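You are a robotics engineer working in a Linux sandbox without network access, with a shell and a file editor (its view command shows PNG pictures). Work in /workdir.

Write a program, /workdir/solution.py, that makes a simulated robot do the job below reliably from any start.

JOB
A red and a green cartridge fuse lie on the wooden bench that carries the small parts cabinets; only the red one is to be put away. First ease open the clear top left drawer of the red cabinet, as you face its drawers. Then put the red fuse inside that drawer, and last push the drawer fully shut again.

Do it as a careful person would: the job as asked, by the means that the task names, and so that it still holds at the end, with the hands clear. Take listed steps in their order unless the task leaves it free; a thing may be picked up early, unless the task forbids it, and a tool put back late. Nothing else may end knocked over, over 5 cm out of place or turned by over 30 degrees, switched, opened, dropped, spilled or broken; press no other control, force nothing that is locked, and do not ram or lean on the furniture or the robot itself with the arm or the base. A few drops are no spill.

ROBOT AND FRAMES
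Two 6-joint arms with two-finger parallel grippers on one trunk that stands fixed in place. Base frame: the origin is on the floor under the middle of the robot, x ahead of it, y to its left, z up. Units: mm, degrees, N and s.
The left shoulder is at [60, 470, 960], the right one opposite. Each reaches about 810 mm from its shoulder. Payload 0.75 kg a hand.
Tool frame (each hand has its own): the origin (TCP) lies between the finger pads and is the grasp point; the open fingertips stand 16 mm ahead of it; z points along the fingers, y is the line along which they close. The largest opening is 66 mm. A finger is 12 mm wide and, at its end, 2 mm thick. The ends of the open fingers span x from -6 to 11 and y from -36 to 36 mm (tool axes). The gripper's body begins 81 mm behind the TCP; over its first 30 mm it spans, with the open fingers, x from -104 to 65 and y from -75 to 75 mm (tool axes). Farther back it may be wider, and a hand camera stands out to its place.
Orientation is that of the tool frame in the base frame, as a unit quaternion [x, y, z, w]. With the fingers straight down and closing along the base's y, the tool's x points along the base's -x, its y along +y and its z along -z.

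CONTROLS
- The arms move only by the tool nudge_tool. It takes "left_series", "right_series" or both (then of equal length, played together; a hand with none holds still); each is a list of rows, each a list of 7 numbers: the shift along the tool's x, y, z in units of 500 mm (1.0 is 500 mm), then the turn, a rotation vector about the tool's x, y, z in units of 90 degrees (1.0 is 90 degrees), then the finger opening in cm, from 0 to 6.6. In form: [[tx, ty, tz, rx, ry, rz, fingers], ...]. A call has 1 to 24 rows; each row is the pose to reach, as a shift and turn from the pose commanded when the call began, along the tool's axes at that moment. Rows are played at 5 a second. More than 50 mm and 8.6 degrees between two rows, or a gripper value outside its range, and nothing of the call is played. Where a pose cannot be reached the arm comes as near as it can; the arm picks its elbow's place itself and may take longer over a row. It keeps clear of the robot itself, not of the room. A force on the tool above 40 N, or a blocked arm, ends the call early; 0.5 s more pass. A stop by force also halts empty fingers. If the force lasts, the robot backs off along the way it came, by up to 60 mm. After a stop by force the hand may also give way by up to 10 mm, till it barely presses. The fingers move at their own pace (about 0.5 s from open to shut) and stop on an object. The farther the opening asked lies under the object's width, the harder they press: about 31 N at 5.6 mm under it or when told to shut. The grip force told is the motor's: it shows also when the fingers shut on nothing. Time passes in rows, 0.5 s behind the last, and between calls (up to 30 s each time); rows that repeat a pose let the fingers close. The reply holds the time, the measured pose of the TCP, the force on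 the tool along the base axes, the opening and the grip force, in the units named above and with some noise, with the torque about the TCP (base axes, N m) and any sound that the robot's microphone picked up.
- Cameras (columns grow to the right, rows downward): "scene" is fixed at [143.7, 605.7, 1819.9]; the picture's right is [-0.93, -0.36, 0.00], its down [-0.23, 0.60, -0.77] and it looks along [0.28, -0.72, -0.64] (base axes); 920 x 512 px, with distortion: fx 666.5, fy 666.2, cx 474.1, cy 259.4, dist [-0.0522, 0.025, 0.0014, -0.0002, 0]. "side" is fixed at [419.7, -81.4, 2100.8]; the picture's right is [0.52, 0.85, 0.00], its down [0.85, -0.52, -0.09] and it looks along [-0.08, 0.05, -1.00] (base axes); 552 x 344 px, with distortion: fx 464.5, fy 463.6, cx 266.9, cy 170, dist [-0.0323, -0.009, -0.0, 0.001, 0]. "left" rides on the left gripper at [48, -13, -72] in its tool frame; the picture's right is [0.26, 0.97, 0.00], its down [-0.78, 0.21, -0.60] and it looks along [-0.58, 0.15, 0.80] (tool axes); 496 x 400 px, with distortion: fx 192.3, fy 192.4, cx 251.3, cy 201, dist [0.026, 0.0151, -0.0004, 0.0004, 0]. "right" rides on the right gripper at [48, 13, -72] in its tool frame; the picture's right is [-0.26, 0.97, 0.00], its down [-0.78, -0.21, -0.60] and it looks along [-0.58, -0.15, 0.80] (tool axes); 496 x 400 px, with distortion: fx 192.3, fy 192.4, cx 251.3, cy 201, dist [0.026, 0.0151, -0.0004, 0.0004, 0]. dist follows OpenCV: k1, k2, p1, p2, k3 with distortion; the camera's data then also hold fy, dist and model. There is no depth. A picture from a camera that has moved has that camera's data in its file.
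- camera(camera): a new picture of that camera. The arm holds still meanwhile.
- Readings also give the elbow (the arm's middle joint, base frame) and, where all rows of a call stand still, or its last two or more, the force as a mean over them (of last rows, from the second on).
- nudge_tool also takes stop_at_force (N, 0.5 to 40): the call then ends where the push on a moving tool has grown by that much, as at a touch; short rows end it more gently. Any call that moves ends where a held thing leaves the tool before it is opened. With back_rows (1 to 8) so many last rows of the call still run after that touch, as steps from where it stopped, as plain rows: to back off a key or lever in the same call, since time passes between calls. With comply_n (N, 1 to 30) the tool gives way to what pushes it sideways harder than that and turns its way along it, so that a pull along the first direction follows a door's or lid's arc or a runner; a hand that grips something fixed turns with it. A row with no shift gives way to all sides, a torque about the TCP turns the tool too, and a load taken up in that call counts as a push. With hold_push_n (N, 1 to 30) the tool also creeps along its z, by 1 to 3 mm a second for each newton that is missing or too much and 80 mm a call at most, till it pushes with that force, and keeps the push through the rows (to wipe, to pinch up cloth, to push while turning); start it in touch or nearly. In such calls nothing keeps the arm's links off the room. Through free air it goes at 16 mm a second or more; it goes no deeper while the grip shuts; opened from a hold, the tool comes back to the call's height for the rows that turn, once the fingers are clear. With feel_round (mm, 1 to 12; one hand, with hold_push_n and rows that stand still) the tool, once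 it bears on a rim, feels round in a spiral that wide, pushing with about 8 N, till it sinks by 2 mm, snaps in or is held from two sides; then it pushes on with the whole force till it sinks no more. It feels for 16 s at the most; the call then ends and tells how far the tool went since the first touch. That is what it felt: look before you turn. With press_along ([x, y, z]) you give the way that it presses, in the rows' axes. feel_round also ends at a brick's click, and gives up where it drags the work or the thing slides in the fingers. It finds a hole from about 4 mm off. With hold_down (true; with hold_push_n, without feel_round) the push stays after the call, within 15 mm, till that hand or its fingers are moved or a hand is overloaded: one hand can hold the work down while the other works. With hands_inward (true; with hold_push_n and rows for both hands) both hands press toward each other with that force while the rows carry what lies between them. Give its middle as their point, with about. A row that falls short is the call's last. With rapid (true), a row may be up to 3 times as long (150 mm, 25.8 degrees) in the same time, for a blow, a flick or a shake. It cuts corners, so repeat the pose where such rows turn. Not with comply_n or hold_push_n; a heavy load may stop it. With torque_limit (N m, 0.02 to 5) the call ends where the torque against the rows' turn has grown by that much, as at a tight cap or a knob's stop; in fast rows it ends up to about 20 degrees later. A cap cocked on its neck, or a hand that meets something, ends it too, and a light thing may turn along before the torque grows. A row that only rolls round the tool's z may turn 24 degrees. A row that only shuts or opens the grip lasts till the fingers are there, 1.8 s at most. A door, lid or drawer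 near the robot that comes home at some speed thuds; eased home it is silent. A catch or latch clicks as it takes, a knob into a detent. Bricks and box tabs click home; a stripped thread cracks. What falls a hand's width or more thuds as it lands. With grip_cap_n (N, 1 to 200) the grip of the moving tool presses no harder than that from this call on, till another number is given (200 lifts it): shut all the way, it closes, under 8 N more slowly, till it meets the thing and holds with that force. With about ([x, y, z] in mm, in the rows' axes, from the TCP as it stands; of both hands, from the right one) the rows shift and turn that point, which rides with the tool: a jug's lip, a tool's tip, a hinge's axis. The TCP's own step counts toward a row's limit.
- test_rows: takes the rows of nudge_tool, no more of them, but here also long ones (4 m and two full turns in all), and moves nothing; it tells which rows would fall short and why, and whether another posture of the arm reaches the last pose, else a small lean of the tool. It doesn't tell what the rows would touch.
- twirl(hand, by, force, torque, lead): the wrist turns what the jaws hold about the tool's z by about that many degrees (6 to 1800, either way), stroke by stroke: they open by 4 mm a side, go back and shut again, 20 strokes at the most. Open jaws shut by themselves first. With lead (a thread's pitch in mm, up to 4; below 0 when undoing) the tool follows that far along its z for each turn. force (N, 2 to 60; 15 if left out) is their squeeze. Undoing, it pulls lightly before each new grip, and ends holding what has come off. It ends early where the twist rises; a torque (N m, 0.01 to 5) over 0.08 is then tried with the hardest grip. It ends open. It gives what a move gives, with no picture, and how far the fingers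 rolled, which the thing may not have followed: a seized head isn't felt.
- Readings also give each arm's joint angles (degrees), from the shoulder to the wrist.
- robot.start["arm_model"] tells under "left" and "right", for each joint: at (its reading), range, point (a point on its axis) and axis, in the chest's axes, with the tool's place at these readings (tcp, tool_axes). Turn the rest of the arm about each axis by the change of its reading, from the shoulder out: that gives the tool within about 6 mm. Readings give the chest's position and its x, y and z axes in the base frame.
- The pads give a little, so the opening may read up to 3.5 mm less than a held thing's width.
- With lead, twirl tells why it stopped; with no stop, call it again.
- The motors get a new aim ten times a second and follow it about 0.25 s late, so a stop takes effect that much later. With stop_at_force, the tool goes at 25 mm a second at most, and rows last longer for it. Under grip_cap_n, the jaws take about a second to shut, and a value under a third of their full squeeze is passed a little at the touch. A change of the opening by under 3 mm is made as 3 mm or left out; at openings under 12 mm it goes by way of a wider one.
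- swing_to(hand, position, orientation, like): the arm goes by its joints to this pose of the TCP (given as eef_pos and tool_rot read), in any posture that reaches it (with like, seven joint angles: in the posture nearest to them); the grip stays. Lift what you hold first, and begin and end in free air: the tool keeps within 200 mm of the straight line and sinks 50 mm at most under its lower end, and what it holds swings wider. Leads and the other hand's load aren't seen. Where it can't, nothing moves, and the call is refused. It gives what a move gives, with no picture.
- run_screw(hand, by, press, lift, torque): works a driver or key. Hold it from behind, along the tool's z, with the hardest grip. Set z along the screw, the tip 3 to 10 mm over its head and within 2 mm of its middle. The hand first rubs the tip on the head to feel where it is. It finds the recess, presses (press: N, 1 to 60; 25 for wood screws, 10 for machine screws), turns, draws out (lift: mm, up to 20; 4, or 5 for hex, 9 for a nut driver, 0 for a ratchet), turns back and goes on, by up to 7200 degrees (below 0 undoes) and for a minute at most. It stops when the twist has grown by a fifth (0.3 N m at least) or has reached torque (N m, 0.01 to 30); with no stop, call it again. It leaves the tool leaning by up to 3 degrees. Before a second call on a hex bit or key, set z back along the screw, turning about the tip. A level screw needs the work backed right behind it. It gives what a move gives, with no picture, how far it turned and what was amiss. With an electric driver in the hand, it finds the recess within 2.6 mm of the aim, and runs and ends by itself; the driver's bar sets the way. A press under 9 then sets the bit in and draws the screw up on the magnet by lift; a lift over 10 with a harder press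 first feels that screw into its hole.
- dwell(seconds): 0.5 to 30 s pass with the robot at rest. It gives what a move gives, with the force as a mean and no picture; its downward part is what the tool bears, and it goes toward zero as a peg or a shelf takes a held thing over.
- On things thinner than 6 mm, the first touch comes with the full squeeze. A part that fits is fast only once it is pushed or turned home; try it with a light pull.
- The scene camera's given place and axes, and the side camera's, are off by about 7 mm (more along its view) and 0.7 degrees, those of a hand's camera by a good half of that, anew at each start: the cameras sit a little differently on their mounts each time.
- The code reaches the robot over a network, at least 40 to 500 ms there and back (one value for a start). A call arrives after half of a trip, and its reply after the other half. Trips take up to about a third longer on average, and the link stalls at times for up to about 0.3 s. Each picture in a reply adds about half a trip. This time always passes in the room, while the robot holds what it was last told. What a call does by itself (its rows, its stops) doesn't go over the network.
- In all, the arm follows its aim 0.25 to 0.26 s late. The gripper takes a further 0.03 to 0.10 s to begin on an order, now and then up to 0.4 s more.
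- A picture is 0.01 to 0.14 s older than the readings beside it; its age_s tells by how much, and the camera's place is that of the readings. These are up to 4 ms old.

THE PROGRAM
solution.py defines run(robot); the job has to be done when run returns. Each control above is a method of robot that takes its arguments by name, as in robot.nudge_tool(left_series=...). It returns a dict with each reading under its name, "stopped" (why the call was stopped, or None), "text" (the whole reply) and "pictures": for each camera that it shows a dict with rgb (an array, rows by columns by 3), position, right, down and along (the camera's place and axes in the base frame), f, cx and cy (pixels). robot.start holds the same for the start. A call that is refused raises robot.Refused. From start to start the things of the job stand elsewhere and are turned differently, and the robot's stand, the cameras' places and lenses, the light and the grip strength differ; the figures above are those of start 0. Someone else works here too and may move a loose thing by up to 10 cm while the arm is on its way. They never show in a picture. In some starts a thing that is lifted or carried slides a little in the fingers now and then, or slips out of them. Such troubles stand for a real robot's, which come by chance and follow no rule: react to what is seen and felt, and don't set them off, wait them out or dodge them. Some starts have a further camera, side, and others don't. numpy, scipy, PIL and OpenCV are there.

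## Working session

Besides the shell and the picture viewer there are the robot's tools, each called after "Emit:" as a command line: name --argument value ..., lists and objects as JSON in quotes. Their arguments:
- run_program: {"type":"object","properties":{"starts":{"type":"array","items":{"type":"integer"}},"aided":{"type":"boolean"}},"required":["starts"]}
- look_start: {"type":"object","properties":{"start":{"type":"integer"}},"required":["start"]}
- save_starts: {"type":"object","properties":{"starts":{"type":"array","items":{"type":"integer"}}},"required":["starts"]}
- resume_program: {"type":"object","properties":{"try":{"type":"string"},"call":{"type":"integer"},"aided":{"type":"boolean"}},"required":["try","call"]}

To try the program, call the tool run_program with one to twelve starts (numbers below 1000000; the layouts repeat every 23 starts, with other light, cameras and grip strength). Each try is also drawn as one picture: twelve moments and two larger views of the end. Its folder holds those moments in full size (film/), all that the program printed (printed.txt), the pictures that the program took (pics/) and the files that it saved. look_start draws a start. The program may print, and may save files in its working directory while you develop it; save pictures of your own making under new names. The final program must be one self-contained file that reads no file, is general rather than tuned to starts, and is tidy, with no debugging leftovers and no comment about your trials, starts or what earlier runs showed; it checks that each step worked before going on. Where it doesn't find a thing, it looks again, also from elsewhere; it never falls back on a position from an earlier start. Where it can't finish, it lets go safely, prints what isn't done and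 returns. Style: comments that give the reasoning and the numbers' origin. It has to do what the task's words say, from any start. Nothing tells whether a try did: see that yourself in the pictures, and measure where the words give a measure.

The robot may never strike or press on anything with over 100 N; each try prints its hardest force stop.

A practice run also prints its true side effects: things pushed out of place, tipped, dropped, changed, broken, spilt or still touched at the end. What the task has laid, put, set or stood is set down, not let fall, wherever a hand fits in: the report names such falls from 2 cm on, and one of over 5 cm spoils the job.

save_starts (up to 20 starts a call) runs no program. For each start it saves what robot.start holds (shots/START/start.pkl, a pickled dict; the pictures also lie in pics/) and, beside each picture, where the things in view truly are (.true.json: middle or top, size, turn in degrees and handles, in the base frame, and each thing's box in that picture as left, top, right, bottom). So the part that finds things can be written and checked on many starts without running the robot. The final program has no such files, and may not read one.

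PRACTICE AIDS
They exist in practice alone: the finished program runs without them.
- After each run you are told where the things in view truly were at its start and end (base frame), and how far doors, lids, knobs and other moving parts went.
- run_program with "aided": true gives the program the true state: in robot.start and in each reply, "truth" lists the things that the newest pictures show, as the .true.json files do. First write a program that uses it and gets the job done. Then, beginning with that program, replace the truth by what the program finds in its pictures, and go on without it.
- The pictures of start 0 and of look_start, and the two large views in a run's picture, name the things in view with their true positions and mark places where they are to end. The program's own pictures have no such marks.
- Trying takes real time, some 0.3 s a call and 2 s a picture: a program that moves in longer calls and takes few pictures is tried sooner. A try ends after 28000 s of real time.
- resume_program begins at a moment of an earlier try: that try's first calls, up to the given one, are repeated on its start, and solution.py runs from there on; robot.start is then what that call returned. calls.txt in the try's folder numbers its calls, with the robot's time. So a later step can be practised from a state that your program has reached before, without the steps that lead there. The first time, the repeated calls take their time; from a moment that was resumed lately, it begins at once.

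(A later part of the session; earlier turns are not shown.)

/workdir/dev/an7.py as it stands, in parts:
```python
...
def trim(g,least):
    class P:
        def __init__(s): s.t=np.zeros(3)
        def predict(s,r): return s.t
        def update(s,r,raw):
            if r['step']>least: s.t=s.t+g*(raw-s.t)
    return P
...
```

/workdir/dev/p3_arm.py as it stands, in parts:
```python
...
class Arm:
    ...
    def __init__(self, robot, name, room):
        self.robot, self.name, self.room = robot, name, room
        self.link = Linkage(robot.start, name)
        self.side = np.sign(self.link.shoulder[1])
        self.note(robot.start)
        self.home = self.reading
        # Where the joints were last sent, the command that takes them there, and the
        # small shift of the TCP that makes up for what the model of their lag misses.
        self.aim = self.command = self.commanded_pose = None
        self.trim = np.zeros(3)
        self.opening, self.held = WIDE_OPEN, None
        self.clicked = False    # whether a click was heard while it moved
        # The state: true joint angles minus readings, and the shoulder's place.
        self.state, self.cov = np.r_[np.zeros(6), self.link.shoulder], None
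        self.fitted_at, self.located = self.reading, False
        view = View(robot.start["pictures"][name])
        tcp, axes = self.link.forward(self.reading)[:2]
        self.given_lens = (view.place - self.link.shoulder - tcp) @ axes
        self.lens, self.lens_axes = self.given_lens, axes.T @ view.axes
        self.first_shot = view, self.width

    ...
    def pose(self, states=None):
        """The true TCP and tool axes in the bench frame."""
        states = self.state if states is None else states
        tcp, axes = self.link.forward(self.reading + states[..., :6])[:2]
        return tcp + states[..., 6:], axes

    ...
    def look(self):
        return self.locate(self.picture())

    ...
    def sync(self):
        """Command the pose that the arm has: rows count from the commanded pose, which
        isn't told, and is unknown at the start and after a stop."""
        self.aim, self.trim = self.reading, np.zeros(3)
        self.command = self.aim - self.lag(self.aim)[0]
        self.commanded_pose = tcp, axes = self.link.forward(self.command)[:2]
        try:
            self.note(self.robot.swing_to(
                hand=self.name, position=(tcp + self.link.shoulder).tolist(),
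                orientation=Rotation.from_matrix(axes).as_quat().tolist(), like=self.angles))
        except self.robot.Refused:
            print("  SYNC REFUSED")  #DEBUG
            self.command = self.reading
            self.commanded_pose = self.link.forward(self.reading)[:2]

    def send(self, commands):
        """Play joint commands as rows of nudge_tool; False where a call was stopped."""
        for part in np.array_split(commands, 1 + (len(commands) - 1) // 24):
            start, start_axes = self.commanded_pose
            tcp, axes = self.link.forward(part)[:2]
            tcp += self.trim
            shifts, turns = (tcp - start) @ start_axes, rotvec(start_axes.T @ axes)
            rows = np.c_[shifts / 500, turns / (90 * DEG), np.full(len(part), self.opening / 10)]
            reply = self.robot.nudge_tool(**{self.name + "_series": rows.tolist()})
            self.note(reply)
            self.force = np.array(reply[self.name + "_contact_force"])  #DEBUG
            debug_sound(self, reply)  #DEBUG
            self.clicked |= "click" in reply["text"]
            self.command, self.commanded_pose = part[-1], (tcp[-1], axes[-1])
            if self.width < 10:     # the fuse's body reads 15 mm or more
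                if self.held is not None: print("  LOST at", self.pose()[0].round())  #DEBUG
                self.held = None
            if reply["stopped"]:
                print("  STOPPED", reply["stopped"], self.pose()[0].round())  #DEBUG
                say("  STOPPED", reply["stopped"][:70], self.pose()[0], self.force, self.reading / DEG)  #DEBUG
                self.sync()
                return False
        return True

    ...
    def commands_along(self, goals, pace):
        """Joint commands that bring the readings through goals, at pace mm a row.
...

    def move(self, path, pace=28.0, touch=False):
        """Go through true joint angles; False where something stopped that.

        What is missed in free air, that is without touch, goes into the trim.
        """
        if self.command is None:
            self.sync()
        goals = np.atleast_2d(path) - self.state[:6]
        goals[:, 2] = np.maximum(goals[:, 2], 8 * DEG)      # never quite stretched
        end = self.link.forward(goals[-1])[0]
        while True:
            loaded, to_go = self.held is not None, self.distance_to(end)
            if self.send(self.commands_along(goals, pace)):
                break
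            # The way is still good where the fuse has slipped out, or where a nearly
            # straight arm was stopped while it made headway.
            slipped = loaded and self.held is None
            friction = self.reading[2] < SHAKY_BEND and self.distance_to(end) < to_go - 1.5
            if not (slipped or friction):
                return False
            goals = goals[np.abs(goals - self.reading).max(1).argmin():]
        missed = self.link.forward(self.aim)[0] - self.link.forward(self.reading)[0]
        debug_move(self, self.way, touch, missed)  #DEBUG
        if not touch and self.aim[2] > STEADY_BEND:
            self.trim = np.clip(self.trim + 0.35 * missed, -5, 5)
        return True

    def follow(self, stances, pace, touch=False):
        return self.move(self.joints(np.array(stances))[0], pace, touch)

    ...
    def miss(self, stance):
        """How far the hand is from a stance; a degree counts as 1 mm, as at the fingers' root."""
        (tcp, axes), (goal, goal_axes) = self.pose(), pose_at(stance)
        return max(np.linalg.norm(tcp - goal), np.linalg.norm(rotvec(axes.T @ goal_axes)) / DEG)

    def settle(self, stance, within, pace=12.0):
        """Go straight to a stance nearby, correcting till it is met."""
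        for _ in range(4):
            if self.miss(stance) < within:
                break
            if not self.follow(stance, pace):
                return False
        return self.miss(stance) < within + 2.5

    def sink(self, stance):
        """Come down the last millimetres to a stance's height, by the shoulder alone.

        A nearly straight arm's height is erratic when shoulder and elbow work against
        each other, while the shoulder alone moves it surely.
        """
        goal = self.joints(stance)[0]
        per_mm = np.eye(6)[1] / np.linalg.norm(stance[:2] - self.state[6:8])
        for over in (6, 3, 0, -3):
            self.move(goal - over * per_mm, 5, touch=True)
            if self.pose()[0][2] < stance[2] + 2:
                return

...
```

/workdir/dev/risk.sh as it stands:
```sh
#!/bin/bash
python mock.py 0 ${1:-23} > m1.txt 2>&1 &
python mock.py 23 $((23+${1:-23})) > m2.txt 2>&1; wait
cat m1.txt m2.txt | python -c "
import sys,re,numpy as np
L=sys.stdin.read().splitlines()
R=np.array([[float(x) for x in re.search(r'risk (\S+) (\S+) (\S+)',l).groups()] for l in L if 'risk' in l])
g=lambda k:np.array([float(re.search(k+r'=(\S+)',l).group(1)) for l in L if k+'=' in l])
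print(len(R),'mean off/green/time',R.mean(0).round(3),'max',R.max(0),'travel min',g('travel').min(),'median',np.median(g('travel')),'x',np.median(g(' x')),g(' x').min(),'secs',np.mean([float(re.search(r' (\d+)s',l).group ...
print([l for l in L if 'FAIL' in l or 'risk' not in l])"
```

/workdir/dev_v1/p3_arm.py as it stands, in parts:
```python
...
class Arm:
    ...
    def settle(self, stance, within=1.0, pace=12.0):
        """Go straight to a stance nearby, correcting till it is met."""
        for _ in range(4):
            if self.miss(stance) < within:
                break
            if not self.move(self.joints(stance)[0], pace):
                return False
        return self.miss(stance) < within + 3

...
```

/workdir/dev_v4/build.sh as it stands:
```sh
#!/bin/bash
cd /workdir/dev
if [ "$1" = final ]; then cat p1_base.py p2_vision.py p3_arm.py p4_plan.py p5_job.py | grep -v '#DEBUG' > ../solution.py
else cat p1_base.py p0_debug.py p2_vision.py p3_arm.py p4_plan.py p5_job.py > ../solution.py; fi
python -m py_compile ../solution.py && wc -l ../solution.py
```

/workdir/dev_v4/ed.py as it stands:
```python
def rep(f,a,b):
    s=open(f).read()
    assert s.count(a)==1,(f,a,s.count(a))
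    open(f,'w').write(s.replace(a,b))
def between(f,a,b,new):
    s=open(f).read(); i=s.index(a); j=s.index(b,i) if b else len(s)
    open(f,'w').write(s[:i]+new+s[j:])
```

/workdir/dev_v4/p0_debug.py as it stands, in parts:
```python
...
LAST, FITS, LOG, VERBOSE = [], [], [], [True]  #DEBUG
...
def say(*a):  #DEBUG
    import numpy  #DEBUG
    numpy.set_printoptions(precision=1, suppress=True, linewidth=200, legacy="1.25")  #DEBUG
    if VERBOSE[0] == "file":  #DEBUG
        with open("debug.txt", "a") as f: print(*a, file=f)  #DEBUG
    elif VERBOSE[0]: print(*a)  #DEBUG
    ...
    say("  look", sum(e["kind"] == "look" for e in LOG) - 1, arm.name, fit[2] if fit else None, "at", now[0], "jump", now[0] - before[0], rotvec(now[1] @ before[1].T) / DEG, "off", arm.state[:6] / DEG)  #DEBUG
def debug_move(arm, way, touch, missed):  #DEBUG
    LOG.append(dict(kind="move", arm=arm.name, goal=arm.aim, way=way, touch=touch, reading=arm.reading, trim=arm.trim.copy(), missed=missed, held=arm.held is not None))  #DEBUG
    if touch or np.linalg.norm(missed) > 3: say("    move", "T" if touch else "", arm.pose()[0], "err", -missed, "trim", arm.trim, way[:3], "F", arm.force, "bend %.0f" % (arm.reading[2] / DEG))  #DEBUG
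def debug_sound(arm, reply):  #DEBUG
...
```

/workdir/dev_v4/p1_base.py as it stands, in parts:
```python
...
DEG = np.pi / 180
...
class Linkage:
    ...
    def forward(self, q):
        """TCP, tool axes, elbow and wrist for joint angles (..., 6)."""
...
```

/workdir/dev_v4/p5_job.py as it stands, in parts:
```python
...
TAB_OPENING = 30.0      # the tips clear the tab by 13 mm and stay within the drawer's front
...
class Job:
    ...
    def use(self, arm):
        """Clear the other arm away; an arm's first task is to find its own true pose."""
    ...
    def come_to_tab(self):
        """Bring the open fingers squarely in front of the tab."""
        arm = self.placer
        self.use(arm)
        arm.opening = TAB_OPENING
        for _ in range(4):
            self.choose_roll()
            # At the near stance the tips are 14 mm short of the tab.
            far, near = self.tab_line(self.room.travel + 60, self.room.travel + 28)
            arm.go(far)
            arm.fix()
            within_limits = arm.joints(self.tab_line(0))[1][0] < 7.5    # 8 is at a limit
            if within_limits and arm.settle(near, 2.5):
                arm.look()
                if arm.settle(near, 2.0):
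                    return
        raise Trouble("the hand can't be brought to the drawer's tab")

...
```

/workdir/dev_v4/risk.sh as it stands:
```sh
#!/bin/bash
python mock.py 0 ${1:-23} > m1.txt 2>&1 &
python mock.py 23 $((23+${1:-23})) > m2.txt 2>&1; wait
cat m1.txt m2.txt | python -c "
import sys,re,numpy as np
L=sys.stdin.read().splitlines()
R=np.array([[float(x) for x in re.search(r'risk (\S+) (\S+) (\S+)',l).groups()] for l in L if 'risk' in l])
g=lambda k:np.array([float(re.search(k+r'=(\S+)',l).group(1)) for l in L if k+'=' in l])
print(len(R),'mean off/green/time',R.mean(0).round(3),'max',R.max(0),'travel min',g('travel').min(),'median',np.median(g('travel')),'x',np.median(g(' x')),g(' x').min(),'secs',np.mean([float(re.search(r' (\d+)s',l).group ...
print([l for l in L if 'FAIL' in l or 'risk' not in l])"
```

```bash
cd /workdir/dev; cat mock.py; python - <<'E'
from ed import rep
rep('p0_debug.py','''def debug_move(arm, way, touch, missed):  #DEBUG
    LOG.append(dict(kind="move", arm=arm.name, goal=arm.aim, way=way, touch=touch, reading=arm.reading, trim=arm.trim.copy(), missed=missed, held=arm.held is not None))  #DEBUG
    if touch or np.linalg.norm(missed) > 3: say("    move", "T" if touch else "", arm.pose()[0], "err", -missed, "trim", arm.trim, way[:3], "F", arm.force, "bend %.0f" % (arm.reading[2] / DEG))  #DEBUG''','''def debug_move(arm, pace):  #DEBUG
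    missed, way, touch = arm.link.forward(arm.aim)[0] - arm.link.forward(arm.reading)[0], arm.way, pace < 12  #DEBUG
    LOG.append(dict(kind="move", arm=arm.name, goal=arm.aim, way=way, touch=touch, reading=arm.reading, trim=np.zeros(3), missed=missed, held=arm.held is not None))  #DEBUG
    if pace < 13 or np.linalg.norm(missed) > 3: say("    move", pace, arm.pose()[0], "err", -missed, way[:3], "F", arm.force, "bend %.0f" % (arm.reading[2] / DEG))  #DEBUG''')
rep('p3_arm.py','''        # Where the joints were last sent, the command that takes them there, and the
        # small shift of the TCP that makes up for what the model of their lag misses.
        self.aim = self.command = self.commanded_pose = None
        self.trim = np.zeros(3)
''','''        # Where the joints were last sent, and the command that takes them there.
        self.aim = self.command = self.commanded_pose = None
''')
rep('p3_arm.py','self.aim, self.trim = self.reading, np.zeros(3)','self.aim = self.reading')
rep('p3_arm.py','            tcp += self.trim\n','')
rep('p3_arm.py','''    def move(self, path, pace=28.0, touch=False):
        """Go through true joint angles; False where something stopped that.

        What is missed in free air, that is without touch, goes into the trim.
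        """
''','''    def move(self, path, pace=28.0):
        """Go through true joint angles; False where something stopped that."""
''')
rep('p3_arm.py','''            if self.send(self.commands_along(goals, pace)):
                break
''','''            if self.send(self.commands_along(goals, pace)):
                debug_move(self, pace)  #DEBUG
                return True
''')
s=open('p3_arm.py').read()
a=s.index('        missed = self.link.forward(self.aim)[0]'); b=s.index('\n    def follow(')
s=s[:a]+s[b:]
a=s.index('    def settle('); b=s.index('    def sink(')
s=s[:a]+s[b:]
s=s.replace('pace, touch=False):','pace):').replace('[0], pace, touch)','[0], pace)').replace(', touch=True)',')')
open('p3_arm.py','w').write(s)
s=open('p5_job.py').read().replace(', touch=True)',')')
open('p5_job.py','w').write(s)
rep('p5_job.py','''        """Bring the open fingers squarely in front of the tab."""
        arm = self.placer
        self.use(arm)
        arm.opening = TAB_OPENING
        for _ in range(4):
''','''        """Bring the open fingers squarely in front of the tab.

        A step of a few millimetres drowns in the joints' friction. So a small miss is
        made up for on the way in, and after a large one the hand comes on anew.
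        """
        arm = self.placer
        self.use(arm)
        arm.opening = TAB_OPENING
        for allowed in (5, 6, 7, 8, 9):     # the tips pass the tab with 13 mm to spare
''')
rep('p5_job.py','''            if within_limits and arm.settle(near, 2.5):
                arm.look()
                if arm.settle(near, 2.0):
                    return
''','''            if within_limits and arm.follow(near, 12):
                arm.look()
                if arm.miss(near) < allowed:
                    return
''')
E
./build.sh; sed -n '/def move/,/def sink/p' p3_arm.py
```

```text
"""kinematic mock: python mock.py first last [mode]"""
exec(open('common.py').read())
VERBOSE[0]=0
W={}
class FR:
    class Refused(Exception): pass
    def __init__(s,st): s.start=st
    def camera(s,camera): return {'pictures':{camera:s.start['pictures'][camera]}}
def m_sync(s): s.aim=s.command=s.reading
def m_move(s,path,pace=28,touch=False):
    if s.command is None: s.sync()
    path=np.atleast_2d(path); last=s.reading+s.state[:6]; dense=[]
    for g in path: dense+=s.rows_between(last,g,6); last=g
    dense=np.array(dense)
    who=[f.name for f in __import__('traceback').extract_stack()][-6:]
    if s.cov is not None and s.state[8]<0 and 'slide_to' not in who and not ('m_feel' in who and 'shut_drawer' in who):
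        b=hand_balls(s.name,max(s.opening,s.width),8)
        if s.held is not None: b=np.r_[b,s.held.balls()]
        g=s.gaps(dense,b,hollow='lower' in who,landing=pace<20).min()
        k='lower' if 'lower' in who else 'travel' if 'travel' in who else 'local'
        W['gap'][k]=min(W['gap'].get(k,99),round(float(g)))
        o=W['job'].other(s)
        A=np.array(s.link.forward(dense)[::2]+s.link.forward(dense)[3:]).reshape(-1,3)+s.link.shoulder
        B=np.array(o.link.forward(o.reading)[::2]+o.link.forward(o.reading)[3:])+o.link.shoulder
        W['gap']['arms']=min(W['gap'].get('arms',999),round(np.linalg.norm(A[:,None]-B,axis=-1).min()))
        if s.held is not None:
            from scipy.stats import norm
            t,a=s.link.forward(dense)[:2]; m=t+s.state[6:]+a@s.held.middle; h=m[:,2]-BENCH_Z-10; sg=.22*np.maximum(h,0)+5
            over=(abs(m[:,1])<42)&(m[:,0]>-120)&(m[:,2]>-30)
            off=norm.cdf(-(m[:,0]-BENCH_FRONT)/sg)*~over
            gr=np.exp(-((m[:,:2]-W['green'].middle[:2])**2).sum(1)/2/(sg**2+900))*900/(sg**2+900)*~over*(h>60)
            W['risk']=W.get('risk',0)+np.array([off.sum(),gr.sum(),len(off)])*6/pace/5
        if s.held is not None: W['gap']['x']=min(W['gap'].get('x',0),round(s.link.forward(dense)[0][:,0].min()+s.state[6]))
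    W['rows']+=len(dense)*6/pace
    s.reading=s.aim=path[-1]-s.state[:6]
    if s.opening>0: s.width=s.opening
    return True
def m_feel(s,stance,direction,reach,stride): s.follow(stance,6,True); return True
def m_grip(s,o):
    s.opening=o; t,a=s.pose()
    if o==0:
        s.width=2.6 if t[2]>-100 else 16.6
        if t[2]<-100:
            ax=W['red'].axis@a; ax[1]=0
            mid=(W['red'].middle-t)@a; mid[1]=0
            W['in']=Fuse(mid,ax); W['red']=None; W['seq']+=s.name[0]+'(%d)'%(s.reading[2]/DEG)
    else:
        if W.get('in'):
            mid=t+a@W['in'].middle; ax=a@W['in'].axis; W['in']=None
            if t[2]<-100: W['red']=Fuse.on_bench(*(mid[:2]+np.random.normal(0,3,2)),np.arctan2(ax[1],ax[0])+np.random.normal(0,.1)); W['seq']+='>'
            else: W['seq']+=' D%d(%d)'%(mid[2]-DRAWER_FLOOR-10,s.reading[2]/DEG)
        s.width=o; s.held=None
    return s.width
def m_locate(s,v): s.located=True
Arm.sync,Arm.move,Arm.feel,Arm.grip,Arm.locate=m_sync,m_move,m_feel,m_grip,m_locate
Arm.picture=lambda s:None; Arm.learn_mount=lambda s,v:None
find_on_bench=lambda v,c:W[c]; find_held=lambda *a:W['in']; find_resting=lambda *a:Fuse([0,0,0],[1,0,0]); find_cabinet=lambda v:(W['O'],0.0)
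_route=Arm.route
EFF=[]
def debug_route(arm,effort,*a): EFF.append(effort)
def trial(s,red=None,green=None):
    st=load(s); O,f=truth(s)
    v=View(st['pictures']['side']); v.place=v.place-O
    W.clear(); W.update(O=O,gap={},rows=0,seq=''); EFF.clear()
    W['green']=green or find_lying0(v,'green',(-210,-10),(-395,557),BENCH_Z)
    W['red']=red(Fuse.on_bench(*(np.array(f['centre'])-O)[:2],f['yaw']*DEG),W['green']) if red else Fuse.on_bench(*(np.array(f['centre'])-O)[:2],f['yaw']*DEG)
    d='%d O%s red%s %d green%s'%(s,O[:2].round().astype(int),W['red'].middle[:2].round().astype(int),W['red'].yaw/DEG,W['green'].middle[:2].round().astype(int))
    W['job']=job=Job(FR(st)); t0=time.time(); err=''
    try: job.do()
    except Trouble as e: err='FAIL '+str(e)
    job.clear_away()
    d+=' risk %.2f %.2f %.1f'%tuple(W.get('risk',[0,0,0]))
    return d+' %s %s %s eff %d rows %d %.0fs %s'%(job.placer.name[0],W['seq'],' '.join('%s=%s'%i for i in W['gap'].items()),max(EFF),W['rows'],time.time()-t0,err)
ns={}; exec(open('p1_base.py').read()+open('p0_debug.py').read()+open('p2_vision.py').read(),ns); find_lying0=ns['find_resting']
def moved(rng):
    def f(red,green):
        while True:
            r=100*np.sqrt(rng.uniform(.1,1)); a=rng.uniform(0,7)
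            n=Fuse.on_bench(*(red.middle[:2]+r*np.array([np.cos(a),np.sin(a)])),red.yaw+rng.normal(0,.3))
            b=n.balls()
            if b[:,0].min()>BENCH_FRONT+5 and b[:,0].max()<-30 and gap_to_fuse(b[:,:3],b[:,3],green)>15: return n
    return f
if __name__=='__main__':
    a,b=int(sys.argv[1]),int(sys.argv[2])
    for i in range(a,b):
        print(i,trial(i%23,moved(np.random.default_rng(i)) if i>=23 else None),flush=True)
1656 ../solution.py
    def move(self, path, pace=28.0):
        """Go through true joint angles; False where something stopped that."""
        if self.command is None:
            self.sync()
        goals = np.atleast_2d(path) - self.state[:6]
        goals[:, 2] = np.maximum(goals[:, 2], 8 * DEG)      # never quite stretched
        end = self.link.forward(goals[-1])[0]
        while True:
            loaded, to_go = self.held is not None, self.distance_to(end)
            if self.send(self.commands_along(goals, pace)):
                debug_move(self, pace)  #DEBUG
                return True
            # The way is still good where the fuse has slipped out, or where a nearly
            # straight arm was stopped while it made headway.
            slipped = loaded and self.held is None
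            friction = self.reading[2] < SHAKY_BEND and self.distance_to(end) < to_go - 1.5
            if not (slipped or friction):
                return False
            goals = goals[np.abs(goals - self.reading).max(1).argmin():]

    def follow(self, stances, pace):
        return self.move(self.joints(np.array(stances))[0], pace)

    def grip(self, opening):
        """Open or shut the fingers with the arm at rest; returns the width reached."""
        self.opening = opening
        if opening > 0:
            self.held = None
        for _ in range(2):      # a stop by force also halts the fingers
            if self.send(np.tile(self.command, (3, 1))):
                break
        return self.width

    def miss(self, stance):
        """How far the hand is from a stance; a degree counts as 1 mm, as at the fingers' root."""
        (tcp, axes), (goal, goal_axes) = self.pose(), pose_at(stance)
        return max(np.linalg.norm(tcp - goal), np.linalg.norm(rotvec(axes.T @ goal_axes)) / DEG)

    def sink(self, stance):
```

```bash
cd /workdir/dev; sed -i 's/s.follow(stance,6,True)/s.follow(stance,6)/' mock.py && ./risk.sh 12
```

```text
24 mean off/green/time [1.74e-01 4.00e-03 1.78e+01] max [ 0.36  0.03 27.6 ] travel min 15.0 median 17.0 x -141.0 -167.0 secs 2.7916666666666665
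[]
```

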